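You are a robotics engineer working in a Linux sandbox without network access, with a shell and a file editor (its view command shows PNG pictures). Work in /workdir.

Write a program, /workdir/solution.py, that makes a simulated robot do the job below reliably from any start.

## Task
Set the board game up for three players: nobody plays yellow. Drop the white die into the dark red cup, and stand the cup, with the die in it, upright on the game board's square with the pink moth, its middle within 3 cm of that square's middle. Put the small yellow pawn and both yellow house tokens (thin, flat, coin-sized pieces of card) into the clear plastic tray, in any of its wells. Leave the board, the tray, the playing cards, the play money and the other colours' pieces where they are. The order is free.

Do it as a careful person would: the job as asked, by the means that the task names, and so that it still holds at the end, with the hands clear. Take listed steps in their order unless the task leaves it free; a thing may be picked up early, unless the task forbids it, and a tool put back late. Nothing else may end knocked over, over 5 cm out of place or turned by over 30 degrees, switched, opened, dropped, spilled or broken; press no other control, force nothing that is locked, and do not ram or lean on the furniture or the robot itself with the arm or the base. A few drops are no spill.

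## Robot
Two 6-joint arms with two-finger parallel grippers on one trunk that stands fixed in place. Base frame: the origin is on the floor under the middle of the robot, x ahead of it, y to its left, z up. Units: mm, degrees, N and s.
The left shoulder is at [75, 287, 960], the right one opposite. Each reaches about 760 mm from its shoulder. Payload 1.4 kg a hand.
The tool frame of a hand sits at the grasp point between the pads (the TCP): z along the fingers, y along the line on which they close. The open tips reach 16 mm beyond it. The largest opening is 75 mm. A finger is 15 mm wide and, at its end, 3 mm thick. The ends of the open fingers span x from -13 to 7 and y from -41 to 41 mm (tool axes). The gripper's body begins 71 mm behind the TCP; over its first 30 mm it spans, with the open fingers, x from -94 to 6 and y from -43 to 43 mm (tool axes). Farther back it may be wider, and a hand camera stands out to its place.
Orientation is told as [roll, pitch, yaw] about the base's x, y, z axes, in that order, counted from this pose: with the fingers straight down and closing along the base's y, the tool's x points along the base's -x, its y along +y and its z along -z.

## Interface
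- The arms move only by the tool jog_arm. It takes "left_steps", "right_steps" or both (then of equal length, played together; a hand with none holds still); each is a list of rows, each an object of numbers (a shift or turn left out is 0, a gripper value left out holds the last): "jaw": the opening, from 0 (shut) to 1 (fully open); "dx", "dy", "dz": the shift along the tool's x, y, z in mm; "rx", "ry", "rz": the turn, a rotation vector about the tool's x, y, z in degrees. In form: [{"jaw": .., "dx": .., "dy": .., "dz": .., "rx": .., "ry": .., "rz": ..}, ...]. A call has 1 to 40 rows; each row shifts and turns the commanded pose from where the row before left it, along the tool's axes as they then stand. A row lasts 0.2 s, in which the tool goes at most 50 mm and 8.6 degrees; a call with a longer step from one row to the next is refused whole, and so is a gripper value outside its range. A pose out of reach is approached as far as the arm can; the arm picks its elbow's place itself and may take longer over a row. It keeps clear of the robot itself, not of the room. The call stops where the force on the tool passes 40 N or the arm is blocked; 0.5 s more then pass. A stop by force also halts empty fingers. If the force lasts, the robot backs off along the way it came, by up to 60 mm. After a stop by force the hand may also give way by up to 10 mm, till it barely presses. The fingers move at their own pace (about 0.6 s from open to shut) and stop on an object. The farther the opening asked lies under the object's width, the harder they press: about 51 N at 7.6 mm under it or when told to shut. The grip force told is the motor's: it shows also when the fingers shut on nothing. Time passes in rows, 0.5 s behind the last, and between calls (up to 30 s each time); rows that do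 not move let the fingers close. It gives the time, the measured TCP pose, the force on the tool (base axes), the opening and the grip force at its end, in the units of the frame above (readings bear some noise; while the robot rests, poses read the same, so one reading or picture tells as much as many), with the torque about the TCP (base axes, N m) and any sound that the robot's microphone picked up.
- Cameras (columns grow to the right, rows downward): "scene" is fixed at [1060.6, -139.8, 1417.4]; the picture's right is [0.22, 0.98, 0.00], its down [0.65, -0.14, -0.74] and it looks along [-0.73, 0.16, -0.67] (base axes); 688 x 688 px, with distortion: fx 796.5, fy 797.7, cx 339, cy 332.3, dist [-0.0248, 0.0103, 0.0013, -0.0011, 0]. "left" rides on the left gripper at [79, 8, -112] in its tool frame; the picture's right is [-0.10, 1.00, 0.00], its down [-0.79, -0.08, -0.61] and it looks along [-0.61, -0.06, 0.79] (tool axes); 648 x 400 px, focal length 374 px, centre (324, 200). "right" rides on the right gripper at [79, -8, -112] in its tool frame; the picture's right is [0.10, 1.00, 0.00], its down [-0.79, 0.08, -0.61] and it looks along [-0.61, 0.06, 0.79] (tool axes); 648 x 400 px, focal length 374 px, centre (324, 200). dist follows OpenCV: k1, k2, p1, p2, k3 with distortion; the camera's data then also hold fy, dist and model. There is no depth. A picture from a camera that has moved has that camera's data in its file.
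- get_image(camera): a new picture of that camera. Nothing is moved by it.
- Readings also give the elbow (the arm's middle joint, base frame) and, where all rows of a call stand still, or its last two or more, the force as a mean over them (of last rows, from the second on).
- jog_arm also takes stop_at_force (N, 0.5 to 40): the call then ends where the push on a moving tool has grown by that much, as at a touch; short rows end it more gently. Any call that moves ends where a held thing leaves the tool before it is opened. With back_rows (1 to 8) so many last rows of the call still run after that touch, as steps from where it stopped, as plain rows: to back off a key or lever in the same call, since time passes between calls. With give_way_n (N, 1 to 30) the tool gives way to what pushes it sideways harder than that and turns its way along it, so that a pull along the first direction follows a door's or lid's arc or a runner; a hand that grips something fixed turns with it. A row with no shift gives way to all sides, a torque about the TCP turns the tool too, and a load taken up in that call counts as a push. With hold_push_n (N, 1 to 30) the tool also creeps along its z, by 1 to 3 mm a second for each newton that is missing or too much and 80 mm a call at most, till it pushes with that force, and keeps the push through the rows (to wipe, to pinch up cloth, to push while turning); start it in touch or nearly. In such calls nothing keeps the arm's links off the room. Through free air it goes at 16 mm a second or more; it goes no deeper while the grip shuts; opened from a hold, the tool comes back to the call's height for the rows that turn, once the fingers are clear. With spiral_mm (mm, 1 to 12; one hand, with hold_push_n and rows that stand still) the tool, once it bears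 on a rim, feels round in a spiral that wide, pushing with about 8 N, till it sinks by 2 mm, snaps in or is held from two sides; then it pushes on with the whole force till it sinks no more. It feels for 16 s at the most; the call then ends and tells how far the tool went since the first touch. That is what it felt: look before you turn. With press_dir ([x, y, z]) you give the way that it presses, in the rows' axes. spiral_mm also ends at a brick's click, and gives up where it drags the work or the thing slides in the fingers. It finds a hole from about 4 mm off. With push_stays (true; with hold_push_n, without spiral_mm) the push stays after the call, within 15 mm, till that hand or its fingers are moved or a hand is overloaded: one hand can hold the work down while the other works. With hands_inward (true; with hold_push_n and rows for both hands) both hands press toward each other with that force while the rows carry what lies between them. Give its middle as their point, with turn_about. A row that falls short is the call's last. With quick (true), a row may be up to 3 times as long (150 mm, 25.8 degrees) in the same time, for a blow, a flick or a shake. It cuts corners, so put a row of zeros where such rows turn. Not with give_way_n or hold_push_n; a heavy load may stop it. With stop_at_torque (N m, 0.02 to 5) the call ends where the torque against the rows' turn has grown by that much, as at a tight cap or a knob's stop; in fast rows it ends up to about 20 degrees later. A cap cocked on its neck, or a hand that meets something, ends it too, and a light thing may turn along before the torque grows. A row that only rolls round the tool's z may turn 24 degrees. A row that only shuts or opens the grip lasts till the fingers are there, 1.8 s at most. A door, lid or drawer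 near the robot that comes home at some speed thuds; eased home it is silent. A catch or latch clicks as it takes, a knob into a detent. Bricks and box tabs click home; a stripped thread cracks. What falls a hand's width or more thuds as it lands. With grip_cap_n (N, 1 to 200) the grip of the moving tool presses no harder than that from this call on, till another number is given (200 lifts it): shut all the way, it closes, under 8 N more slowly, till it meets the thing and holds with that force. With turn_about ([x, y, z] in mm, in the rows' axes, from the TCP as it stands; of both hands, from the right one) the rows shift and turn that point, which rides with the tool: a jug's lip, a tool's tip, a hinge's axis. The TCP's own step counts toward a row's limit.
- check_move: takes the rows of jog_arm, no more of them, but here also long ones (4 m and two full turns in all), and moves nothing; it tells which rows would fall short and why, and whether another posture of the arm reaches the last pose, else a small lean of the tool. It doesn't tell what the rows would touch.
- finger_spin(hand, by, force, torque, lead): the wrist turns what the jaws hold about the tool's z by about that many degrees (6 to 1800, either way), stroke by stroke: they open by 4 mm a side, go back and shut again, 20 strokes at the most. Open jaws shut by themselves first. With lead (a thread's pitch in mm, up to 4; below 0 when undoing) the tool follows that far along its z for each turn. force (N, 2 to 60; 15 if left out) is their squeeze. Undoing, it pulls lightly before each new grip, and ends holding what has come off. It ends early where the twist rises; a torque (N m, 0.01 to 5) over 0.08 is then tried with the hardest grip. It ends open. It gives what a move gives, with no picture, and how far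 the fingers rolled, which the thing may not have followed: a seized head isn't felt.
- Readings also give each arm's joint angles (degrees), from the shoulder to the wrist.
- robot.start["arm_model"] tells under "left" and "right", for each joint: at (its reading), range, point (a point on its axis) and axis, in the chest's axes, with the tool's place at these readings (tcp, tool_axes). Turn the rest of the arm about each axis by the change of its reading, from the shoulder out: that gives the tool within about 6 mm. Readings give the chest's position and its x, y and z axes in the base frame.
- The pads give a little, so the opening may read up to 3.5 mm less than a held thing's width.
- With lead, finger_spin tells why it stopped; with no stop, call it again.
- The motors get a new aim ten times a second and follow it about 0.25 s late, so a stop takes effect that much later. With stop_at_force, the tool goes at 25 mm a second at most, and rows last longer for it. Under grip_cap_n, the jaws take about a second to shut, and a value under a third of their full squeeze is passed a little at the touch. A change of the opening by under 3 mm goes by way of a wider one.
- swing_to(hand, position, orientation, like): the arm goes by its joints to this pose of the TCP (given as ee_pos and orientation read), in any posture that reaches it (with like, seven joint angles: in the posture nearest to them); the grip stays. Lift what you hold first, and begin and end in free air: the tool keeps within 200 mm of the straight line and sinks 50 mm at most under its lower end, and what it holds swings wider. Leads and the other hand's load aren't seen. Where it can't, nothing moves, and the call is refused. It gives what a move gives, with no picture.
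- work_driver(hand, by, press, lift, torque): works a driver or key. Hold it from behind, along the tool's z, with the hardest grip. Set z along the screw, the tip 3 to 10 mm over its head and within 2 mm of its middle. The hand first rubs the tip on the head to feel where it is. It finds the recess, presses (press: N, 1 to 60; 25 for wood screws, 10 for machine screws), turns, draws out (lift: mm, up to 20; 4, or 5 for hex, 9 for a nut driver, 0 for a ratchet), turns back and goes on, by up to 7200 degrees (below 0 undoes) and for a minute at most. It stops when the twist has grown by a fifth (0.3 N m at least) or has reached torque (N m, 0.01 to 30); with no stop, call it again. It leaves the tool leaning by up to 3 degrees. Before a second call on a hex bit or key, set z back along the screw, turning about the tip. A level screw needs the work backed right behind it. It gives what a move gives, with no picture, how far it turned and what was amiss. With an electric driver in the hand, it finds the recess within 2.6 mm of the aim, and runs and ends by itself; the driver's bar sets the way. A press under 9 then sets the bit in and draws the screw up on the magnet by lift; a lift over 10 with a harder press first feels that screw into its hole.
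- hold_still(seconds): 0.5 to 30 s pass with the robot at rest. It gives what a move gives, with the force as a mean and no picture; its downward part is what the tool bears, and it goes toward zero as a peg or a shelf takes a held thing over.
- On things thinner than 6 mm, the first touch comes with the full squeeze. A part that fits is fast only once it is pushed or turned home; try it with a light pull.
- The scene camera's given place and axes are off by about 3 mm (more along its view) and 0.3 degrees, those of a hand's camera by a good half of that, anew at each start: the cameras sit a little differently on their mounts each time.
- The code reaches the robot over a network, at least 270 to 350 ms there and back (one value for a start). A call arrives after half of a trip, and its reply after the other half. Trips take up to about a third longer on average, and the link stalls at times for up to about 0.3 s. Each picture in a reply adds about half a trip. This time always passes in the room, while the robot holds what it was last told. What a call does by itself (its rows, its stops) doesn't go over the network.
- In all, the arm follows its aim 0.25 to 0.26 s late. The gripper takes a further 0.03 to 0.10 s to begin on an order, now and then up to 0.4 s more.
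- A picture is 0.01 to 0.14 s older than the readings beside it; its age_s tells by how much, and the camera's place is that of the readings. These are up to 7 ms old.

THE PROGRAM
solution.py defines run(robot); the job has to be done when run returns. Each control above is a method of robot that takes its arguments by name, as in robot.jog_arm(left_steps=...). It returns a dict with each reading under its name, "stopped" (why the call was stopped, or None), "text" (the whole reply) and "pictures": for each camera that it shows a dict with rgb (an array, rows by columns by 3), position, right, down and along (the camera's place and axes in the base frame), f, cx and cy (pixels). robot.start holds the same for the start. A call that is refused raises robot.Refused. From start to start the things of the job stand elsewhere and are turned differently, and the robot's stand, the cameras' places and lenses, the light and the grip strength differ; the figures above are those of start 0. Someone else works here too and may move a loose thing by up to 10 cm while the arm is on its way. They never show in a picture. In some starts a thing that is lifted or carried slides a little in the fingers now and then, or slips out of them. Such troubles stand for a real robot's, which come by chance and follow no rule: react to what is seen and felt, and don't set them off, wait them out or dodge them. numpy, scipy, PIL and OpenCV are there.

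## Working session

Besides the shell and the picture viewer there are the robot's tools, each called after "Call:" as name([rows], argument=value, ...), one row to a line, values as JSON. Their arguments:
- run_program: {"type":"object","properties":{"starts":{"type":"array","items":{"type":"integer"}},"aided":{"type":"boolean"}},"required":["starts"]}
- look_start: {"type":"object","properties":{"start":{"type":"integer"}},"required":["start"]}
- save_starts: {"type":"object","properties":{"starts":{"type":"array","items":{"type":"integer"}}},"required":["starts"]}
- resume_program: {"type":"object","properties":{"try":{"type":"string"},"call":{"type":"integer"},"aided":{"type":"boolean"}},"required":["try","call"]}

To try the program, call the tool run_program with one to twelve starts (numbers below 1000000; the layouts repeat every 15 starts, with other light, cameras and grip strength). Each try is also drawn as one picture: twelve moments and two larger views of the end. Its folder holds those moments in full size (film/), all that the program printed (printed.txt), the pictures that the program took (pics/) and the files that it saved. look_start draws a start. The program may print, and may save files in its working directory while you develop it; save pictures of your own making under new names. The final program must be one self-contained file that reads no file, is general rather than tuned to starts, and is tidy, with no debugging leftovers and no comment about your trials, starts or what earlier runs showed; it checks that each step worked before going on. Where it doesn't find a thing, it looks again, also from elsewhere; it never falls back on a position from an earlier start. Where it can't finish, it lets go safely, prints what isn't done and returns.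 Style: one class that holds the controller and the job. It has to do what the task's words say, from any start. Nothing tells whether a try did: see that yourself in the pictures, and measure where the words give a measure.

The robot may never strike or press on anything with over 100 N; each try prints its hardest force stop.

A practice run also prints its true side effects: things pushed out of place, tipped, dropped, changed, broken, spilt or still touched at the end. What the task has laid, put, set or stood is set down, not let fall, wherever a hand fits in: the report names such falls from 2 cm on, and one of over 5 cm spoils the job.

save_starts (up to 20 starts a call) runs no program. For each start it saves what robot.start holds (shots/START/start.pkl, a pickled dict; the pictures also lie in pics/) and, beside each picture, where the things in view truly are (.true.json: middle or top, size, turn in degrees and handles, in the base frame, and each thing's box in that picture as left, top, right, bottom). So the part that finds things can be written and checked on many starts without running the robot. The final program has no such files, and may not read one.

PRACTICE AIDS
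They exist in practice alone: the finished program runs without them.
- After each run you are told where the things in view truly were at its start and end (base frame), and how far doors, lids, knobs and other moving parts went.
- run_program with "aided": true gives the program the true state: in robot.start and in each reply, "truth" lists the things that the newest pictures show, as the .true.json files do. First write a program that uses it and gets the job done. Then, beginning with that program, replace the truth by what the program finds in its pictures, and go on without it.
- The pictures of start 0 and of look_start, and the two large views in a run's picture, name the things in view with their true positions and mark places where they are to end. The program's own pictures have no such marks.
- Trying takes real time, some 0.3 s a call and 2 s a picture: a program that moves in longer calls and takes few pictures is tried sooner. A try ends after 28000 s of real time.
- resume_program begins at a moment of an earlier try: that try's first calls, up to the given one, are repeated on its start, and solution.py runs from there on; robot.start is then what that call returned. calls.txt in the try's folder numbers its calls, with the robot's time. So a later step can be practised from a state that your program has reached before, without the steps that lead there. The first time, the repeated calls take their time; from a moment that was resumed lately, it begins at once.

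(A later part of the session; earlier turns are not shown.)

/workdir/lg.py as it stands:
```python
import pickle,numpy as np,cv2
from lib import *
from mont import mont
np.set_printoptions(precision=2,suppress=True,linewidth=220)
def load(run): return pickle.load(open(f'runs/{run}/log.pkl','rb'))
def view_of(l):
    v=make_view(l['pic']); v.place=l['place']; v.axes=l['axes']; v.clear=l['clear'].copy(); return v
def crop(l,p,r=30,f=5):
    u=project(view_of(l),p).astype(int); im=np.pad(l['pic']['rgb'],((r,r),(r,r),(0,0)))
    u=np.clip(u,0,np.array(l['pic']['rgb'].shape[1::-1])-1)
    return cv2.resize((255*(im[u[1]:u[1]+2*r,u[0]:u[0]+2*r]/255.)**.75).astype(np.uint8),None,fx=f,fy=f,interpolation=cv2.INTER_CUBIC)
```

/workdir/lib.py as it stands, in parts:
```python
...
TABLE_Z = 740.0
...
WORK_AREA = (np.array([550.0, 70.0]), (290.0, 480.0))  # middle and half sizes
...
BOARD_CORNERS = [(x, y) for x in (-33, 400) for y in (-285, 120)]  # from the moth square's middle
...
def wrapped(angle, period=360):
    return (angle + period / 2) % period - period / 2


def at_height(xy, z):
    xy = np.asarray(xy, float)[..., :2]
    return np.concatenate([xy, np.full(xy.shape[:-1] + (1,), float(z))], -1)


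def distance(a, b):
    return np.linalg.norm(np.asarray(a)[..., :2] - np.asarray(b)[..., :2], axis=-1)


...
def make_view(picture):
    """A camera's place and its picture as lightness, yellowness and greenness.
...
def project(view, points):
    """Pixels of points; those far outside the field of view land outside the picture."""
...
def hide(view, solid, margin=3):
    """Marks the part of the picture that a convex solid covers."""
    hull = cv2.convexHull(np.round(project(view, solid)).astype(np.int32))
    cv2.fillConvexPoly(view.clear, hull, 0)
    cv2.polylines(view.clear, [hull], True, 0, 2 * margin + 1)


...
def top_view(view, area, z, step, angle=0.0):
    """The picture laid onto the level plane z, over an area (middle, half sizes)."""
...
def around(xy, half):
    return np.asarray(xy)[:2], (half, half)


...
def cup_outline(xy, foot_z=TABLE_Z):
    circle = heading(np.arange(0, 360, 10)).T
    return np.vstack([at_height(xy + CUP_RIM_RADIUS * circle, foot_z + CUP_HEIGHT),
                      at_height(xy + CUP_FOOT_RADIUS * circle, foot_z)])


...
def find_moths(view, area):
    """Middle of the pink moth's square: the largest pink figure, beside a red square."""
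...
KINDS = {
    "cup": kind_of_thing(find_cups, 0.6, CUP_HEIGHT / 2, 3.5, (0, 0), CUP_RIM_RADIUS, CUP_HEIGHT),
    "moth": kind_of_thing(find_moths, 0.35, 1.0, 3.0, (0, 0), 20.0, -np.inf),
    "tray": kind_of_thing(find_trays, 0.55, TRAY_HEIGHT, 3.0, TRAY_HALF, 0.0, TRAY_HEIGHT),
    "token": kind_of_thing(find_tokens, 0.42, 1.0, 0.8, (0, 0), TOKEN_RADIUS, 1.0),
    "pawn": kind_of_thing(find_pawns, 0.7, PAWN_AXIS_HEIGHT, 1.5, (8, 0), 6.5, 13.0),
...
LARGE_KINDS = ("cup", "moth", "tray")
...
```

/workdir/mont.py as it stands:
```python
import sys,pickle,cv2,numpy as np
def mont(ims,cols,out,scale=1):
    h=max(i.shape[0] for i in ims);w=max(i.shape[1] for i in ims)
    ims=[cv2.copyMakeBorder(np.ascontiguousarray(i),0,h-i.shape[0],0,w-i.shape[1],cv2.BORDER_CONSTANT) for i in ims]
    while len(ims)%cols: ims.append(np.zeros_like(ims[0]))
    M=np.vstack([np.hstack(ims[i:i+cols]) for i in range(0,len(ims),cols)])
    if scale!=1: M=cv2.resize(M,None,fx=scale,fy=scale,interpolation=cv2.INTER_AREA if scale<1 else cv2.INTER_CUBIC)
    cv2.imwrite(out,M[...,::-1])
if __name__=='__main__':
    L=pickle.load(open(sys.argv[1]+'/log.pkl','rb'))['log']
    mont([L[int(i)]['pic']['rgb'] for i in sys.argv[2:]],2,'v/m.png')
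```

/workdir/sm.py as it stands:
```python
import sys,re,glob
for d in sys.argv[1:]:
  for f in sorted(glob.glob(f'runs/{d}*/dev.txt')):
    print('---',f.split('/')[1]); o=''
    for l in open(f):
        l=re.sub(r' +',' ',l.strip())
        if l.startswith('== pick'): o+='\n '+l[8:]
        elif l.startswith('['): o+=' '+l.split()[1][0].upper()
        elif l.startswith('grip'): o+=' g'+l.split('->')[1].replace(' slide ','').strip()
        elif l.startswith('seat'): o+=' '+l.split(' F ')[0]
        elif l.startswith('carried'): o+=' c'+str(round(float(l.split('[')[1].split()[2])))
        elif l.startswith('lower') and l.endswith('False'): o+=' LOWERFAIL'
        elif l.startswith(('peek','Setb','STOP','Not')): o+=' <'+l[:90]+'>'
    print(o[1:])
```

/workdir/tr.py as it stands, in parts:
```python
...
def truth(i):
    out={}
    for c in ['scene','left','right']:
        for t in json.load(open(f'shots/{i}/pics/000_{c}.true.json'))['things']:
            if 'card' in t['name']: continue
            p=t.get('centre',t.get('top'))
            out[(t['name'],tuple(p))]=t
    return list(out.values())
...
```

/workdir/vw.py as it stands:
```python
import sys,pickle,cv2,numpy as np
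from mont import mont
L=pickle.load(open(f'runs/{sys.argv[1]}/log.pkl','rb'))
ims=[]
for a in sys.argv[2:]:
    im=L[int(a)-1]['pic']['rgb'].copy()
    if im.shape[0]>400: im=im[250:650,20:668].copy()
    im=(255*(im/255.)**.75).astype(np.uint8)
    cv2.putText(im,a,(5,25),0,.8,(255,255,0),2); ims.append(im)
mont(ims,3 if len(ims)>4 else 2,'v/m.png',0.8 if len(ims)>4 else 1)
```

Call:
run_program(starts=[24,25,26,27,28,29], aided=true)

```text
start 24: the program ran to its end; ended at 298 s after 132 calls; force stops 0; side effects: none; picture: runs/016_start24/film.png
truly, at the start (base frame, mm): die middle [373.0, 34.0, 746.0], turned 127.0 degrees; dice cup middle [400.0, -86.0, 778.0], turned 66.0 degrees; pink moth square top [495.0, -169.0, 741.0], turned -90.0 degrees; yellow pawn middle [375.0, 103.0, 745.0], turned -90.0 degrees; clear game tray middle [568.0, 180.0, 753.0], turned 175.0 degrees; yellow house token middle [394.0, 333.0, 740.0], turned 99.0 degrees; yellow house token middle [401.0, 214.0, 740.0], turned 69.0 degrees; yellow-backed silver whale card middle [403.0, -197.0, 746.0]; yellow-backed golden moth card middle [400.0, -197.0, 744.0]; yellow-backed white egret card middle [403.0, -197.0, 745.0]; yellow-backed night moth card middle [399.0, -197.0, 743.0]; yellow-backed red crane card middle [402.0, -198.0, 745.0]; yellow-backed sand crab card middle [397.0, -199.0, 742.0]; yellow-backed purple crab card middle [393.0, -199.0, 740.0]; yellow-backed turtle card middle [395.0, -201.0, 741.0]; yellow-backed speckled hen card middle [401.0, -200.0, 744.0]
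truly, at the end (base frame, mm): dice cup middle [495.0, -177.0, 778.0], turned 64.0 degrees; pink moth square top [495.0, -169.0, 741.0], turned -90.0 degrees; yellow pawn middle [524.0, 266.0, 749.0], turned -10.0 degrees; clear game tray middle [565.0, 178.0, 753.0], turned 175.0 degrees; yellow house token middle [520.0, 109.0, 744.0], turned 105.0 degrees; yellow house token middle [523.0, 158.0, 744.0], turned 74.0 degrees; blue-backed golden carp card middle [404.0, -302.0, 746.0]; blue-backed golden pheasant card middle [407.0, -303.0, 745.0]; blue-backed pink moth card middle [399.0, -297.0, 740.0]; blue-backed squid card middle [400.0, -307.0, 741.0]; blue-backed green carp card middle [407.0, -298.0, 745.0]; blue-backed blue whale card middle [402.0, -293.0, 741.0]; blue-backed yellow fish card middle [403.0, -309.0, 742.0]; blue-backed red beetle card middle [405.0, -307.0, 743.0]; blue-backed brown snail card middle [407.0, -306.0, 744.0]; blue-backed green snail card middle [405.0, -292.0, 742.0]
The game is set up for three players.

start 25: the program ran to its end; ended at 874 s after 394 calls; force stops 0; side effects: none; picture: runs/016_start25/film.png
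truly, at the start (base frame, mm): die middle [431.0, 24.0, 746.0], turned 47.0 degrees; dice cup middle [432.0, -68.0, 778.0], turned 123.0 degrees; pink moth square top [545.0, -169.0, 741.0], turned -90.0 degrees; yellow pawn middle [425.0, 103.0, 745.0], turned -90.0 degrees; clear game tray middle [601.0, 94.0, 753.0], turned 4.0 degrees; yellow house token middle [410.0, 147.0, 740.0], turned 94.0 degrees; yellow house token middle [457.0, 400.0, 740.0], turned -156.0 degrees; yellow-backed golden moth card middle [450.0, -197.0, 744.0]; yellow-backed purple crab card middle [443.0, -199.0, 740.0]; yellow-backed night moth card middle [449.0, -197.0, 743.0]; yellow-backed silver whale card middle [453.0, -197.0, 746.0]; yellow-backed sand crab card middle [447.0, -199.0, 742.0]; yellow-backed white egret card middle [453.0, -197.0, 745.0]; yellow-backed red crane card middle [452.0, -198.0, 745.0]; yellow-backed turtle card middle [445.0, -201.0, 741.0]; yellow-backed speckled hen card middle [451.0, -200.0, 744.0]
truly, at the end (base frame, mm): die middle [536.0, -165.0, 751.0], turned -28.0 degrees; dice cup middle [544.0, -168.0, 778.0], turned 128.0 degrees; pink moth square top [550.0, -167.0, 741.0], turned -91.0 degrees; yellow pawn middle [589.0, 118.0, 749.0], turned -13.0 degrees; clear game tray middle [600.0, 92.0, 753.0], turned 4.0 degrees; yellow house token middle [567.0, 150.0, 744.0], turned 135.0 degrees; yellow house token middle [608.0, 167.0, 744.0], turned -163.0 degrees; blue-backed golden carp card middle [454.0, -302.0, 746.0]; blue-backed pink moth card middle [449.0, -297.0, 740.0]; blue-backed squid card middle [450.0, -307.0, 741.0]; blue-backed golden pheasant card middle [457.0, -303.0, 745.0]; blue-backed blue whale card middle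 [452.0, -293.0, 741.0]; blue-backed yellow fish card middle [453.0, -309.0, 742.0]; blue-backed green carp card middle [457.0, -298.0, 745.0]; blue-backed red beetle card middle [455.0, -307.0, 743.0]; blue-backed brown snail card middle [457.0, -306.0, 744.0]
Not done: the cup is not on the moth square.

start 26: the program ran to its end; ended at 320 s after 135 calls; force stops 0; side effects: none; picture: runs/016_start26/film.png
truly, at the start (base frame, mm): die middle [351.0, -24.0, 746.0], turned 91.0 degrees; dice cup middle [390.0, -87.0, 778.0], turned 31.0 degrees; pink moth square top [495.0, -169.0, 741.0], turned -90.0 degrees; yellow pawn middle [375.0, 103.0, 745.0], turned -90.0 degrees; clear game tray middle [570.0, 121.0, 753.0], turned -100.0 degrees; yellow house token middle [393.0, 48.0, 740.0], turned 86.0 degrees; yellow house token middle [368.0, 443.0, 740.0], turned -129.0 degrees; yellow-backed silver whale card middle [403.0, -197.0, 746.0]; yellow-backed golden moth card middle [400.0, -197.0, 744.0]; yellow-backed white egret card middle [403.0, -197.0, 745.0]; yellow-backed night moth card middle [399.0, -197.0, 743.0]; yellow-backed red crane card middle [402.0, -198.0, 745.0]; yellow-backed sand crab card middle [397.0, -199.0, 742.0]; yellow-backed purple crab card middle [393.0, -199.0, 740.0]; yellow-backed turtle card middle [395.0, -201.0, 741.0]; yellow-backed speckled hen card middle [401.0, -200.0, 744.0]
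truly, at the end (base frame, mm): dice cup middle [498.0, -169.0, 778.0], turned 30.0 degrees; pink moth square top [495.0, -169.0, 741.0], turned -90.0 degrees; yellow pawn middle [584.0, 150.0, 749.0], turned 53.0 degrees; clear game tray middle [570.0, 121.0, 753.0], turned -100.0 degrees; yellow house token middle [508.0, 176.0, 744.0], turned 165.0 degrees; yellow house token middle [491.0, 92.0, 744.0], turned -134.0 degrees; blue-backed golden carp card middle [404.0, -302.0, 746.0]; blue-backed golden pheasant card middle [407.0, -303.0, 745.0]; blue-backed pink moth card middle [399.0, -297.0, 740.0]; blue-backed squid card middle [400.0, -307.0, 741.0]; blue-backed green carp card middle [407.0, -298.0, 745.0]; blue-backed blue whale card middle [402.0, -293.0, 741.0]; blue-backed yellow fish card middle [403.0, -309.0, 742.0]; blue-backed red beetle card middle [405.0, -307.0, 743.0]; blue-backed brown snail card middle [407.0, -306.0, 744.0]; blue-backed green snail card middle [405.0, -292.0, 742.0]
truly, parts that move: game box lid turns from 0 (shut) to 150 (open) degrees: -0 at the start, -0 to -0 on the way, -0 at the end
The game is set up for three players.

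start 27: the program ran to its end; ended at 277 s after 124 calls; force stops 0; side effects: yellow house token was let fall 4 cm into its place; picture: runs/016_start27/film.png
truly, at the start (base frame, mm): die middle [447.0, -50.0, 746.0], turned -154.0 degrees; dice cup middle [433.0, -162.0, 778.0], turned 83.0 degrees; pink moth square top [545.0, -218.0, 741.0], turned -90.0 degrees; yellow pawn middle [425.0, 53.0, 745.0], turned -90.0 degrees; clear game tray middle [570.0, 60.0, 753.0], turned 0.0 degrees; yellow house token middle [388.0, 150.0, 740.0], turned 129.0 degrees; yellow house token middle [390.0, 294.0, 740.0], turned -71.0 degrees; yellow-backed purple crab card middle [444.0, -249.0, 740.0]; yellow-backed golden moth card middle [451.0, -247.0, 744.0]; yellow-backed night moth card middle [450.0, -247.0, 743.0]; yellow-backed sand crab card middle [448.0, -249.0, 742.0]; yellow-backed silver whale card middle [453.0, -246.0, 746.0]; yellow-backed white egret card middle [454.0, -247.0, 745.0]; yellow-backed turtle card middle [446.0, -251.0, 741.0]; yellow-backed red crane card middle [453.0, -248.0, 745.0]; yellow-backed speckled hen card middle [452.0, -250.0, 744.0]
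truly, at the end (base frame, mm): dice cup middle [544.0, -214.0, 778.0], turned 78.0 degrees; pink moth square top [546.0, -218.0, 741.0], turned -90.0 degrees; yellow pawn middle [558.0, 138.0, 749.0], turned -12.0 degrees; clear game tray middle [569.0, 60.0, 753.0], turned 0.0 degrees; yellow house token middle [515.0, 133.0, 744.0], turned 133.0 degrees; yellow house token middle [532.0, 92.0, 744.0], turned -75.0 degrees; yellow-backed purple crab card middle [444.0, -249.0, 740.0]; yellow-backed turtle card middle [446.0, -251.0, 741.0]; yellow-backed sand crab card middle [448.0, -249.0, 742.0]; yellow-backed golden moth card middle [451.0, -247.0, 744.0]; yellow-backed night moth card middle [450.0, -247.0, 743.0]; yellow-backed speckled hen card middle [452.0, -250.0, 744.0]; yellow-backed silver whale card middle [453.0, -246.0, 746.0]; yellow-backed red crane card middle [453.0, -248.0, 745.0]; blue-backed golden carp card middle [455.0, -352.0, 746.0]; blue-backed pink moth card middle [450.0, -347.0, 740.0]
STOP stopped in row 8 (left hand): the held thing left the tool; the commanded pose is now the measured one
Setback: a move ended early: stopped in row 8 (left hand): the held thing left the tool; the commanded pose is now the measured one.
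The game is set up for three players.

start 28: the program ran to its end; ended at 284 s after 126 calls; force stops 0; side effects: none; picture: runs/016_start28/film.png
truly, at the start (base frame, mm): die middle [347.0, 15.0, 746.0], turned -157.0 degrees; dice cup middle [399.0, -98.0, 778.0], turned -50.0 degrees; pink moth square top [495.0, -169.0, 741.0], turned -90.0 degrees; yellow pawn middle [375.0, 103.0, 745.0], turned -90.0 degrees; clear game tray middle [566.0, 117.0, 753.0], turned 107.0 degrees; yellow house token middle [403.0, 298.0, 740.0], turned -179.0 degrees; yellow house token middle [450.0, 314.0, 740.0], turned -151.0 degrees; yellow-backed silver whale card middle [403.0, -197.0, 746.0]; yellow-backed golden moth card middle [400.0, -197.0, 744.0]; yellow-backed white egret card middle [403.0, -197.0, 745.0]; yellow-backed night moth card middle [399.0, -197.0, 743.0]; yellow-backed red crane card middle [402.0, -198.0, 745.0]; yellow-backed sand crab card middle [397.0, -199.0, 742.0]; yellow-backed purple crab card middle [393.0, -199.0, 740.0]; yellow-backed turtle card middle [395.0, -201.0, 741.0]; yellow-backed speckled hen card middle [401.0, -200.0, 744.0]
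truly, at the end (base frame, mm): dice cup middle [495.0, -170.0, 778.0], turned -54.0 degrees; pink moth square top [495.0, -169.0, 741.0], turned -90.0 degrees; yellow pawn middle [488.0, 98.0, 749.0], turned -9.0 degrees; clear game tray middle [566.0, 117.0, 753.0], turned 107.0 degrees; yellow house token middle [515.0, 135.0, 744.0], turned -179.0 degrees; yellow house token middle [469.0, 134.0, 744.0], turned -150.0 degrees; blue-backed golden carp card middle [404.0, -302.0, 746.0]; blue-backed golden pheasant card middle [407.0, -303.0, 745.0]; blue-backed pink moth card middle [399.0, -297.0, 740.0]; blue-backed squid card middle [400.0, -307.0, 741.0]; blue-backed green carp card middle [407.0, -298.0, 745.0]; blue-backed blue whale card middle [402.0, -293.0, 741.0]; blue-backed yellow fish card middle [403.0, -309.0, 742.0]; blue-backed red beetle card middle [405.0, -307.0, 743.0]; blue-backed brown snail card middle [407.0, -306.0, 744.0]; blue-backed green snail card middle [405.0, -292.0, 742.0]
The game is set up for three players.

start 29: the program ran to its end; ended at 292 s after 128 calls; force stops 0; side effects: none; picture: runs/016_start29/film.png
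truly, at the start (base frame, mm): die middle [348.0, -27.0, 746.0], turned 30.0 degrees; dice cup middle [375.0, -123.0, 778.0], turned 169.0 degrees; pink moth square top [495.0, -219.0, 741.0], turned -90.0 degrees; yellow pawn middle [375.0, 53.0, 745.0], turned -90.0 degrees; clear game tray middle [542.0, 84.0, 753.0], turned -178.0 degrees; yellow house token middle [402.0, 242.0, 740.0], turned -14.0 degrees; yellow house token middle [404.0, 315.0, 740.0], turned -81.0 degrees; yellow-backed silver whale card middle [403.0, -247.0, 746.0]; yellow-backed golden moth card middle [400.0, -247.0, 744.0]; yellow-backed white egret card middle [403.0, -247.0, 745.0]; yellow-backed red crane card middle [402.0, -248.0, 745.0]; yellow-backed night moth card middle [399.0, -247.0, 743.0]; yellow-backed sand crab card middle [397.0, -249.0, 742.0]; yellow-backed speckled hen card middle [401.0, -250.0, 744.0]; yellow-backed purple crab card middle [393.0, -249.0, 740.0]; yellow-backed turtle card middle [395.0, -251.0, 741.0]
truly, at the end (base frame, mm): dice cup middle [495.0, -219.0, 778.0], turned 176.0 degrees; pink moth square top [495.0, -219.0, 741.0], turned -90.0 degrees; yellow pawn middle [491.0, 161.0, 749.0], turned -165.0 degrees; clear game tray middle [534.0, 92.0, 753.0], turned 180.0 degrees; yellow house token middle [494.0, 36.0, 755.0], turned 61.0 degrees; yellow house token middle [510.0, 66.0, 744.0], turned -78.0 degrees; yellow-backed turtle card middle [395.0, -251.0, 741.0]; yellow-backed purple crab card middle [393.0, -249.0, 740.0]; yellow-backed sand crab card middle [397.0, -249.0, 742.0]; yellow-backed golden moth card middle [400.0, -247.0, 744.0]; blue-backed golden carp card middle [404.0, -352.0, 746.0]; yellow-backed silver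 whale card middle [403.0, -247.0, 746.0]; yellow-backed night moth card middle [399.0, -247.0, 743.0]; yellow-backed red crane card middle [402.0, -248.0, 745.0]; yellow-backed speckled hen card middle [401.0, -250.0, 744.0]; blue-backed pink moth card middle [399.0, -347.0, 740.0]
The game is set up for three players.
```

```bash
cd /workdir && python sm.py 016 | cut -c1-230 | awk 'NR<70'; grep -n "cup\[\|moth\[" runs/016_start25/dev.txt | sed -E 's/\| (token|tray|pawn|die|upended)[^|]*//g; s/unseen.*//' | sed -n 4,16p | cut -c1-200
```

```text
--- 016_start24
S
 die L L g12.6[ 0.8 -4. ] c853 L c853 L g22.5[-0.4 0. ] R R <peek True> S
 cup R R g61.7[ 0.2 -0.4] c819 S g74.5[-0.6 -1.3] S
 token L L seat [0.2, -0.32, -0.16] roll -0.2 pitch 0 yaw 0 g19.4[-9.3 2.3] c798 S g29.3[-0.3 0.2] L S
 token L L seat [-0.08] roll -0.3 pitch 1 yaw 0 g19.4[-10.3 -0. ] c794 S g29.4[ 0.1 -0.2] L S
 pawn L L g25.4[0.5 0.2] c796 S g35.5[-0.1 -0. ] L S
--- 016_start25
S
 die L L g12.2[-0.4 -0.5] c851 L c853 L g22.6[-1. 0.2] R <peek True> S L L R
 cup R R g60.4[0.1 0.1] c820 S g74.5[-0.1 -0. ] S L L R
 cup R R g60.7[-1.1 0.5] c810 S g74.6[-1.7 -0.6] S L L R
 cup R R g61.0[-0.7 -0.3] c812 S g74.9[0.2 0.2] S
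 token L L seat [-0.14, 0.35, 0.37] roll -0.3 pitch 0 yaw -60 g19.4[-0.8 -0.9] c799 S g29.7[ 0. -0.1] L S
 token L L seat [-0.06] roll -0.3 pitch 0 yaw 0 g19.2[-0.8 1.5] c795 S g29.5[-0.1 -0. ] L S
 pawn L L g25.9[0.5 0.3] c796 S g35.7[ 0.2 -0.2] L S L L R
 cup R R g60.9[0.1 0. ] c810 S g74.7[-1.4 -0.7] S L L R
 cup R R g60.8[-0. 0.4] c811 S g74.8[ 0. -0.4] S L L R
 cup R R g60.9[-0.2 -0. ] c810 S g74.8[-0.3 0.1] S L L R
 cup R R g61.0[-0.3 -0.3] c811 S g75.1[-0.1 0.4] S L L R
 cup R R g60.5[ 0.5 -0.3] c811 S g74.8[1.5 0. ] S L L R
 cup R R g60.2[-0.4 -1.1] c811 S g74.9[-0.3 0.4] S <Not done: the cup is not on the moth square.>
--- 016_start26
S L
 die R R g12.7[-0.2 2.3] c847 R g22.7[0.1 0.1] R <peek True> S
 cup R R g60.2[-1. -0.5] c821 S g75.1[-0.6 -0.4] S
 token L L seat [0.25, -0.21, -0.15] roll 0.0 pitch 0 yaw 15 g19.4[-0.8 0.5] c799 S g29.5[0.3 1.7] L S
 token L L seat [-0.38, -0.11] roll -0.1 pitch 0 yaw 0 g19.7[-2.2 -2.3] c797 S g29.3[ 1.8 -1. ] L S
 pawn L L L L g12.6[-0.4 -2.1] c800 S g22.3[-0.9 -0.1] L S
--- 016_start27
S
 die R R g12.4[8.8 2. ] c845 R g22.7[-0.8 0.1] R <peek True> S
 cup R R g60.6[-0.5 0.5] c820 S g75.0[-0.5 -0.2] S
 token L L seat [0.02] roll 0.6 pitch 0 yaw 0 g19.6[-4. 1.3] <STOP stopped in row 8 (left hand): the held thing left the tool; the commanded pose is now> <Setback: a move ended early: stopped in row 8 (left hand): the held thing l
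 token L L seat [0.39, 0.17, -0.18, -0.1] roll -0.4 pitch 0 yaw 0 g19.5[-11.3 0.9] c798 S g29.6[ 0.5 -0.2] L S
 pawn L L g25.2[ 0.6 -0.9] c789 S g35.4[-0.2 0.1] L S
--- 016_start28
S L
 die L L g12.5[-0.4 0.4] c852 L g22.5[-0.5 0.4] R <peek True> S
 cup R R g60.7[-0.1 -0.1] c819 S g75.0[-1.4 -1.1] S
 token L L seat [0.09] roll 0.0 pitch 0 yaw 0 g19.5[-1.7 -0.5] c797 S g29.8[-0.7 0.3] L S
 token L L seat [0.31, 0.07] roll -0.2 pitch 1 yaw 0 g19.8[-5.9 -0.4] c798 S g29.7[-1.2 0.6] L S
 pawn L L g25.8[ 1.2 -2.2] c797 S g35.7[-0.5 0.2] L S
--- 016_start29
S
 die L L L g12.5[-0.1 -1.3] c852 L c841 L g22.5[0.7 0.1] R <peek True> S
 cup R R g60.9[ 0.1 -0.3] c820 S g74.8[-1.4 -0.1] S
 token L L seat [0.19, -0.04] roll -0.4 pitch 0 yaw 0 g19.5[-7.4 0.5] c797 S g29.5[-1. 1.] L S
 token L L seat [0.13] roll -0.3 pitch 0 yaw -15 g18.6[-0.1 -0.6] c796 S g28.5[0.2 0.1] L S
 pawn L L g25.8[ 0.9 -1. ] c797 S g35.6[0.1 0. ] L S
22:     cup[430. -77.] s0.80 e[-2.  -8.7] 
24:     cup[430. -76.] s0.69 e[-1.7 -7.6] 
28:     moth[ 538. -162.] s0.41 e[-7.2  6.9]   
31:     cup[432. -70.] s0.74 e[-0.1 -2.3] 
33:     cup[432. -70.] s0.66 e[ 0.3 -2. ]   
49:     cup[ 535. -165.] s0.78 e[-3.9  0.3]   
52:     cup[ 539. -166.] s0.84 e[-0.3 -1.5]   
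54:     cup[ 538. -167.] s0.84 e[-0.7 -2.3]   
70:     cup[ 540. -167.] s0.79 e[-3.1  0.1]   
73:     cup[ 542. -169.] s0.87 e[-0.5 -2. ]   
75:     cup[ 542. -169.] s0.81 e[-1.3 -2.3]   
144:     cup[ 544. -168.] s0.78 e[-1.2 -0.5]   
147:     cup[ 545. -170.] s0.86 e[ 0.4 -2. ]   
```

```bash
cd /workdir && sed -n 1,46p runs/016_start25/dev.txt | grep -v "lower\|touch\|grip" | sed -E 's/\| (token|tray|pawn|upended)[^|]*//g; s/unseen.*//' | cut -c1-170; python vw.py 016_start25 1 7 14 17
```

```text
[1 scene t=2.8] 
     cup[430. -69.] s0.64 e[-1.6 -0.6] | die[429.  23.]50 s0.85 e[-1.8 -1. ]   
== pick die
[2 left t=14.9] [411.   3. 887.  -1.  -6.  50.]
     token[407. 138.] s1.01 e[-3.2 -8.9] | die[428.  15.]45 s0.87 e[-3.3 -8.9]   
[3 left t=21.6] [425.   9. 797.  -1.  -6.  45.]
     token[408. 140.] s1.15 e[-2.1 -7.2] | die[429.  17.]45 s0.90 e[-2.1 -7.3] 
  carried die [426.8 -69.2 851.1   0.2 -17.8 -30.2] w 12.2 12.2
[4 left t=42.7] [427. -69. 852.   0. -18. -30.]
     cup[436. -82.] s0.80 e[  3.9 -13.7]   
  carried die [432.8 -79.  852.8  -0.2 -18.5 -29.8] w 12.2 12.2
[5 left t=45.1] [433. -79. 854.  -0. -19. -30.]
     cup[434. -81.] s0.80 e[  1.9 -12.7]   
[6 right t=66.1] [ 444. -101.  868.    0.    8.  -60.]
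  peek True
[7 scene t=70.8] 
     cup[430. -77.] s0.80 e[-2.  -8.7] 
[8 left t=82.1] [374.  11. 923.   1.   0.   0.]
     cup[430. -76.] s0.69 e[-1.7 -7.6] 
[9 left t=87.9] [373. 190. 923.  -0.   1.   0.]
     token[408. 142.] s1.10 e[-2.2 -4.7] 
[10 right t=96.8] [ 368. -170.  928.    0.    0.    0.]
     moth[ 538. -162.] s0.41 e[-7.2  6.9]   
== pick cup
[11 right t=101.5] [385. -75. 883.   0. -18.   0.]
     cup[432. -70.] s0.74 e[-0.1 -2.3] 
[12 right t=106.7] [430. -69. 856.   0. -19.  -0.]
     cup[432. -70.] s0.66 e[ 0.3 -2. ]   
  carried cup [ 535.1 -169.3  820.     0.2  -18.    -0.2] w 60.4 60.4
[13 scene t=122.3] 
        
[14 scene t=138.6] 
     tray[601.  89.]4 s0.78 e[-0.5 -5.2] | die[603.  37.]5 s0.88 e[ 73.3 197.7]   
[15 left t=149.1] [377.  18. 922.   1.   1.  -0.]
     token[409. 145.] s1.06 e[-1.5 -1.5] 
[16 left t=154.5] [376. 185. 924.  -0.   0.  -0.]
```

View /workdir/v/m.png

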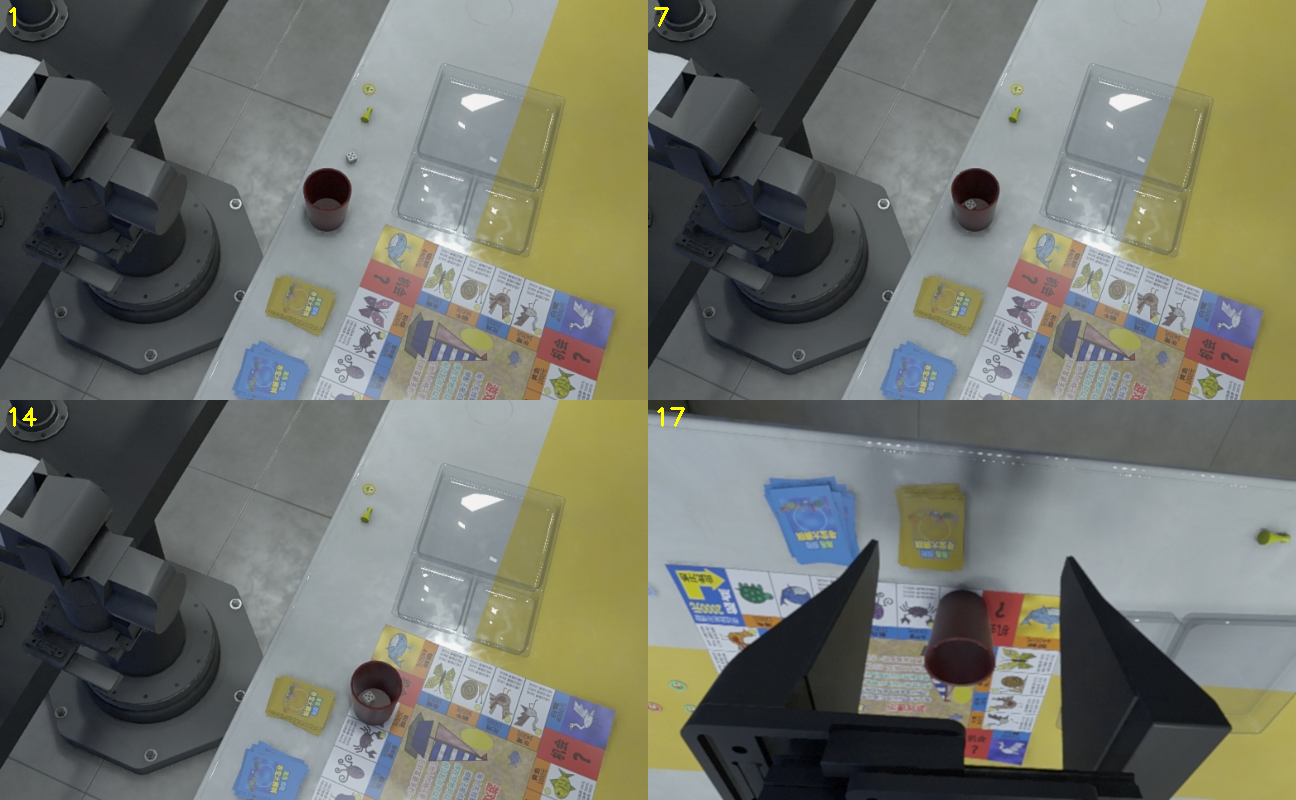

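Call:
save_starts(starts=[25,30,31,32,33,34,35,36,37,38,39,40,41,42,43,44,45,46,47,48])

```text
shots/25: start.pkl, pics/000_scene.true.json, pics/000_right.true.json, pics/000_left.true.json
shots/30: start.pkl, pics/000_scene.true.json, pics/000_right.true.json, pics/000_left.true.json
shots/31: start.pkl, pics/000_scene.true.json, pics/000_right.true.json, pics/000_left.true.json
shots/32: start.pkl, pics/000_scene.true.json, pics/000_right.true.json, pics/000_left.true.json
shots/33: start.pkl, pics/000_scene.true.json, pics/000_right.true.json, pics/000_left.true.json
shots/34: start.pkl, pics/000_scene.true.json, pics/000_right.true.json, pics/000_left.true.json
shots/35: start.pkl, pics/000_scene.true.json, pics/000_right.true.json, pics/000_left.true.json
shots/36: start.pkl, pics/000_scene.true.json, pics/000_right.true.json, pics/000_left.true.json
shots/37: start.pkl, pics/000_scene.true.json, pics/000_right.true.json, pics/000_left.true.json
shots/38: start.pkl, pics/000_scene.true.json, pics/000_right.true.json, pics/000_left.true.json
shots/39: start.pkl, pics/000_scene.true.json, pics/000_right.true.json, pics/000_left.true.json
shots/40: start.pkl, pics/000_scene.true.json, pics/000_right.true.json, pics/000_left.true.json
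shots/41: start.pkl, pics/000_scene.true.json, pics/000_right.true.json, pics/000_left.true.json
shots/42: start.pkl, pics/000_scene.true.json, pics/000_right.true.json, pics/000_left.true.json
shots/43: start.pkl, pics/000_scene.true.json, pics/000_right.true.json, pics/000_left.true.json
shots/44: start.pkl, pics/000_scene.true.json, pics/000_right.true.json, pics/000_left.true.json
shots/45: start.pkl, pics/000_scene.true.json, pics/000_right.true.json, pics/000_left.true.json
shots/46: start.pkl, pics/000_scene.true.json, pics/000_right.true.json, pics/000_left.true.json
shots/47: start.pkl, pics/000_scene.true.json, pics/000_right.true.json, pics/000_left.true.json
shots/48: start.pkl, pics/000_scene.true.json, pics/000_right.true.json, pics/000_left.true.json
```

Call:
save_starts(starts=[49,50,51,52,53,54,55,56,57,58,59,60,61,62,63,64,65,66,67,68])

```text
shots/49: start.pkl, pics/000_scene.true.json, pics/000_right.true.json, pics/000_left.true.json
shots/50: start.pkl, pics/000_scene.true.json, pics/000_right.true.json, pics/000_left.true.json
shots/51: start.pkl, pics/000_scene.true.json, pics/000_right.true.json, pics/000_left.true.json
shots/52: start.pkl, pics/000_scene.true.json, pics/000_right.true.json, pics/000_left.true.json
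shots/53: start.pkl, pics/000_scene.true.json, pics/000_right.true.json, pics/000_left.true.json
shots/54: start.pkl, pics/000_scene.true.json, pics/000_right.true.json, pics/000_left.true.json
shots/55: start.pkl, pics/000_scene.true.json, pics/000_right.true.json, pics/000_left.true.json
shots/56: start.pkl, pics/000_scene.true.json, pics/000_right.true.json, pics/000_left.true.json
shots/57: start.pkl, pics/000_scene.true.json, pics/000_right.true.json, pics/000_left.true.json
shots/58: start.pkl, pics/000_scene.true.json, pics/000_right.true.json, pics/000_left.true.json
shots/59: start.pkl, pics/000_scene.true.json, pics/000_right.true.json, pics/000_left.true.json
shots/60: start.pkl, pics/000_scene.true.json, pics/000_right.true.json, pics/000_left.true.json
shots/61: start.pkl, pics/000_scene.true.json, pics/000_right.true.json, pics/000_left.true.json
shots/62: start.pkl, pics/000_scene.true.json, pics/000_right.true.json, pics/000_left.true.json
shots/63: start.pkl, pics/000_scene.true.json, pics/000_right.true.json, pics/000_left.true.json
shots/64: start.pkl, pics/000_scene.true.json, pics/000_right.true.json, pics/000_left.true.json
shots/65: start.pkl, pics/000_scene.true.json, pics/000_right.true.json, pics/000_left.true.json
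shots/66: start.pkl, pics/000_scene.true.json, pics/000_right.true.json, pics/000_left.true.json
shots/67: start.pkl, pics/000_scene.true.json, pics/000_right.true.json, pics/000_left.true.json
shots/68: start.pkl, pics/000_scene.true.json, pics/000_right.true.json, pics/000_left.true.json
```

```bash
cd /workdir && cat t1.py tr.py; ls shots | wc -l
```

```text
import pickle,time,sys,glob,numpy as np
from lib import *
from tr import truth
from cam import truecam
np.set_printoptions(precision=1,suppress=True,linewidth=220)
F=dict(token=(find_tokens,'yellow house token',1),pawn=(find_pawns,'yellow pawn',360),die=(find_dice,'die',90),cup=(find_cups,'dice cup',1),moth=(find_moths,'pink moth square',1),tray=(find_trays,'clear game tray',360))
which=sys.argv[1].split(','); tm={}
for i in (map(int,sys.argv[2:]) if len(sys.argv)>2 else range(15)):
    s=pickle.load(open(f'shots/{i}/start.pkl','rb')); v=make_view(s['pictures']['scene']); c,o=truecam(i); v.place=c.t; v.axes=c.R; v.stripe_x=629.5+o[0]
    T=truth(i); line=f'{i}'
    for k in which:
        t0=time.time()
        if k in F:
            f,n,per=F[k]; P=[t for t in T if t['name']==n]; r=f(v,WORK_AREA); line+=f' | {k}'+(' COUNT' if len(r)!=len(P) else '')
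            for d in r:
                t=min(P,key=lambda t:distance(t.get('centre',t.get('top')),d.xy))
                line+=f" {d.xy-t.get('centre',t.get('top'))[:2]}"+(f" {(d.yaw-t['yaw']+per/2)%per-per/2:.0f}" if per>1 else '')+f' s{d.score:.2f}'
        else:
            r=find_border(v,k); line+=f' | {k} {None if r is None else (r-o[:2]).ravel()}'
        tm[k]=round(time.time()-t0,2)
    print(line)
print(tm)
import json,pickle,sys,glob
def truth(i):
    out={}
    for c in ['scene','left','right']:
        for t in json.load(open(f'shots/{i}/pics/000_{c}.true.json'))['things']:
            if 'card' in t['name']: continue
            p=t.get('centre',t.get('top'))
            out[(t['name'],tuple(p))]=t
    return list(out.values())
if __name__=='__main__':
  for i in map(int,sys.argv[1:]):
    s=pickle.load(open(f'shots/{i}/start.pkl','rb'))
    print(i,s['left_ee_pos'],s['right_ee_pos'],s['chest position'],s['pictures']['scene']['position'],s['pictures']['scene']['f'],s['pictures']['left']['f'],s['pictures']['right']['f'])
    for t in truth(i):
        print('   ',t['name'],t.get('centre',t.get('top')),t['size'],t['yaw'],t.get('tilt'))
55
```

```bash
cd /workdir && cat cam.py; cat > t1.py <<'E'
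import pickle,time,sys,glob,os,numpy as np
from lib import *
from tr import truth
from multiprocessing import Pool
cv2.setNumThreads(1)
np.set_printoptions(precision=0,suppress=True,linewidth=220)
F=dict(token=('yellow house token',1),pawn=('yellow pawn',360),die=('die',90),cup=('dice cup',1),moth=('pink moth square',1),tray=('clear game tray',360))
which=sys.argv[1].split(',')
def one(i):
    s=pickle.load(open(f'shots/{i}/start.pkl','rb')); v=make_view(s['pictures']['scene'])
    T=truth(i); m=np.array([t for t in T if t['name']==F['moth'][0]][0]['top']); v.stripe_x=m[0]+84.5; out={}
    for k in which:
        if k not in LARGE_KINDS:
            hide(v,at_height(m[:2]+BOARD_CORNERS,TABLE_Z)); hide(v,cup_outline(np.array([t for t in T if t['name']==F['cup'][0]][0]['centre'][:2])))
        n,per=F[k]; r=[f for f in KINDS[k].find(v,WORK_AREA) if f.xy[0]>m[0]-185]; o=[]
        for t in [t for t in T if t['name']==n]:
            c=np.array(t.get('centre',t.get('top'))); f=[f for f in r if distance(f.xy,c)<22]
            o.append(('hit',i,f[0].score,distance(f[0].xy,c),wrapped(f[0].yaw-t['yaw'],per)) if f else ('miss',i)); r=[g for g in r if not f or g is not f[0]]
        out[k]=o+[('false',i,f.score,f.xy) for f in r]
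    return out
if __name__=='__main__':
    S=list(map(int,sys.argv[2:])) or sorted(map(int,os.listdir('shots')))
    R=Pool(2).map(one,S)
    for k in which:
        A=[x for r in R for x in r[k]]; H=[x for x in A if x[0]=='hit']
        print(k,'hits',len(H),'lowest',[(x[1],round(float(x[2]),2)) for x in sorted(H,key=lambda x:x[2])[:8]],'median',np.median([x[2] for x in H]).round(2),'worst xy',max(x[3] for x in H).round(),'yaw',[(x[1],round(x[4])) for x in H if abs(x[4])>8])
        print('   miss',[x[1] for x in A if x[0]=='miss']); print('   false',[(x[1],round(float(x[2]),2),str(x[3])) for x in sorted((x for x in A if x[0]=='false'),key=lambda x:-x[2])[:10]])
E
time OMP_NUM_THREADS=1 python t1.py cup,moth,tray,token,pawn,die
```

```text
import numpy as np, cv2, json, pickle
from scipy.spatial.transform import Rotation as Rot
from scipy.optimize import least_squares
np.set_printoptions(precision=1,suppress=True,linewidth=200)
class Cam:
    def __init__(s,p):
        s.rgb=p['rgb']; s.t=np.array(p['position'],float)
        R=np.array([p['right'],p['down'],p['along']],float).T; u,_,v=np.linalg.svd(R); s.R=u@v
        s.K=np.array([[p['f'],0,p['cx']],[0,p.get('fy',p['f']),p['cy']],[0,0,1.]]); s.dist=np.array(p.get('dist',np.zeros(5)),float)
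    def moved(s,x):
        import copy; c=copy.copy(s); c.R=Rot.from_rotvec(x[:3],degrees=True).as_matrix()@s.R; c.t=s.t+x[3:6]; return c
    def proj(s,X):
        X=np.asarray(X,float); q=(X-s.t)@s.R; z=np.maximum(q[...,2],1e-3); x=q[...,0]/z; y=q[...,1]/z
        k1,k2,p1,p2,k3=s.dist; r=x*x+y*y; g=1+r*(k1+r*(k2+r*k3))
        xd=x*g+2*p1*x*y+p2*(r+2*x*x); yd=y*g+p1*(r+2*y*y)+2*p2*x*y
        return np.stack([xd*s.K[0,0]+s.K[0,2],yd*s.K[1,1]+s.K[1,2]],-1)
    def ray(s,uv):
        uv=np.asarray(uv,float); n=cv2.undistortPoints(uv.reshape(-1,1,2),s.K,s.dist).reshape(uv.shape)
        return np.concatenate([n,np.ones(uv.shape[:-1]+(1,))],-1)@s.R.T
    def hit(s,uv,z):
        d=s.ray(uv); return s.t+d*((z-s.t[2])/d[...,2:3])
    def ortho(s,x0,x1,y0,y1,z,res=1.,img=None):
        X,Y=np.meshgrid(np.arange(x0,x1,res),np.arange(y0,y1,res),indexing='ij')
        uv=s.proj(np.stack([X,Y,np.full(X.shape,z)],-1)).astype(np.float32)
        return cv2.remap(s.rgb if img is None else img,uv[...,0],uv[...,1],cv2.INTER_CUBIC)
def truecam(i):
    s=pickle.load(open(f'shots/{i}/start.pkl','rb')); c=Cam(s['pictures']['scene'])
    A=json.load(open(f'shots/{i}/pics/000_scene.true.json'))['things']
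    T=[t for t in A if t['name'] in('die','yellow pawn','yellow house token') and 'box' in t]
    X=np.array([t['centre'] for t in T])+[0,0,.5]; uv=np.array([[t['box'][0]+t['box'][2],t['box'][1]+t['box'][3]] for t in T])/2-.5
    r=least_squares(lambda x:np.r_[(c.moved(x).proj(X)-uv).ravel()/.6,x[:3]/.3,x[3:]/3],np.zeros(6))
    m=[t for t in A if t['name']=='pink moth square'][0]['top']
    return c.moved(r.x),np.array([50*round((m[0]-545)/50),50*round((m[1]+219)/50),0])
cup hits 55 lowest [(25, 0.66), (38, 0.7), (45, 0.71), (60, 0.73), (66, 0.74), (49, 0.76), (37, 0.77), (59, 0.77)] median 0.83 worst xy 16.0 yaw []
   miss []
   false []
moth hits 51 lowest [(49, 0.37), (63, 0.39), (7, 0.42), (10, 0.42), (12, 0.45), (67, 0.45), (60, 0.45), (62, 0.45)] median 0.5 worst xy 12.0 yaw []
   miss [25, 38, 45, 66]
   false []
tray hits 55 lowest [(38, 0.71), (39, 0.74), (10, 0.75), (7, 0.75), (14, 0.75), (6, 0.75), (46, 0.75), (67, 0.76)] median 0.79 worst xy 12.0 yaw []
   miss []
   false []
token hits 109 lowest [(67, 0.44), (39, 0.46), (40, 0.46), (52, 0.46), (14, 0.47), (62, 0.48), (6, 0.48), (36, 0.49)] median 0.62 worst xy 14.0 yaw []
   miss [63]
   false []
pawn hits 55 lowest [(62, 0.64), (37, 0.76), (40, 0.76), (45, 0.76), (41, 0.77), (5, 0.77), (11, 0.77), (34, 0.77)] median 0.8 worst xy 13.0 yaw [(0, 179), (1, 179), (2, 179), (3, 178), (4, 178), (5, 179), (6, 180), (7, 180), (8, 179), (9, 180), (10, 179), (11, 179), (12, 179), (13, 178), (14, 180), (25, -180), (30, -180), (31, -179), (32, 178), (33, 180), (34, 177), (35, 179), (36, 180), (37, -179), (38, 179), (39, -179), (40, -179), (41, 179), (42, 179), (43, 179), (44, 180), (45, 180), (46, 179), (47, 180), (48, 179), (49, 180), (50, 179), (51, 179), (52, -180), (53, 179), (54, 179), (55, 179), (56, 180), (57,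 179), (58, -179), (59, -180), (60, -180), (61, 179), (62, -179), (63, -180), (64, 180), (65, -180), (66, -180), (67, 180), (68, 177)]
   miss []
   false []
die hits 55 lowest [(34, 0.63), (35, 0.66), (58, 0.66), (5, 0.69), (53, 0.7), (37, 0.72), (43, 0.72), (11, 0.73)] median 0.85 worst xy 14.0 yaw [(5, -45), (58, 17)]
   miss []
   false [(4, 0.9, '[644. 237.]'), (4, 0.9, '[677. 203.]'), (5, 0.88, '[490.  73.]'), (5, 0.87, '[535.  63.]'), (37, 0.87, '[596. 221.]'), (59, 0.87, '[472. 112.]'), (37, 0.87, '[550. 218.]'), (59, 0.87, '[573. 115.]'), (53, 0.86, '[595. 104.]'), (47, 0.86, '[526. 147.]')]
real	3m15.870s
user	5m45.075s
sys	0m26.762s
```

```bash
cd /workdir && cat > t6.py <<'E'
from lg import *
from tr import truth
ims=[]
for i in (25,38,45,66,49,63,0,3):
    s=pickle.load(open(f'shots/{i}/start.pkl','rb')); v=make_view(s['pictures']['scene'])
    m=np.array([t for t in truth(i) if t['name']=='pink moth square'][0]['top'])
    top=top_view(v,around(m,80),741,0.5)
    uv=project(v,at_height(top.xy,741)).astype(np.float32)
    ims.append(cv2.remap(s['pictures']['scene']['rgb'],uv,None,cv2.INTER_CUBIC))
    c=find_moths(v,WORK_AREA); r=distance(top.xy,m)
    k=top.green[r<22]<np.percentile(top.green[r<22],30)
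    red=distance(top.xy,m+[0,48,0])<15
    print(i,'moth g',np.median(top.green[r<22][k]).round(2),'y',np.median(top.yellow[r<22][k]).round(2),'l',np.median(top.light[r<22][k]).round(2),'red g',np.median(top.green[red]).round(2),np.median(top.yellow[red]).round(2),np.median(top.light[red]).round(2),'pinkshare',((top.green<-.16)&(top.yellow<-.02))[r<20].mean().round(2))
for i,p in ((4,(644,237)),(5,(490,73)),(37,(596,221)),(59,(472,112)),(34,None),(35,None),(58,None),(5,None)):
    s=pickle.load(open(f'shots/{i}/start.pkl','rb')); v=make_view(s['pictures']['scene'])
    p=p or [t for t in truth(i) if t['name']=='die'][0]['centre']
    top=top_view(v,around(p,32),753,0.2); uv=project(v,at_height(top.xy,753)).astype(np.float32)
    ims.append(cv2.remap(s['pictures']['scene']['rgb'],uv,None,cv2.INTER_CUBIC))
mont(ims,4,'v/m.png',1)
E
python t6.py
```

```text
25 moth g -0.19 y -0.06 l -0.36 red g -0.53 0.29 -0.25 pinkshare 0.26
38 moth g -0.21 y -0.34 l -0.57 red g -0.99 0.27 -0.58 pinkshare 0.31
45 moth g -0.22 y -0.06 l -0.29 red g -0.73 0.38 -0.32 pinkshare 0.28
66 moth g -0.31 y -0.06 l -0.31 red g -0.73 0.41 -0.32 pinkshare 0.29
49 moth g -0.29 y -0.09 l -0.49 red g -0.96 0.35 -0.57 pinkshare 0.33
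63 moth g -0.32 y -0.06 l -0.49 red g -0.77 0.45 -0.48 pinkshare 0.32
0 moth g -0.34 y -0.1 l -0.59 red g -1.11 0.6 -0.63 pinkshare 0.49
3 moth g -0.29 y -0.13 l -0.51 red g -1.05 0.53 -0.56 pinkshare 0.45
```

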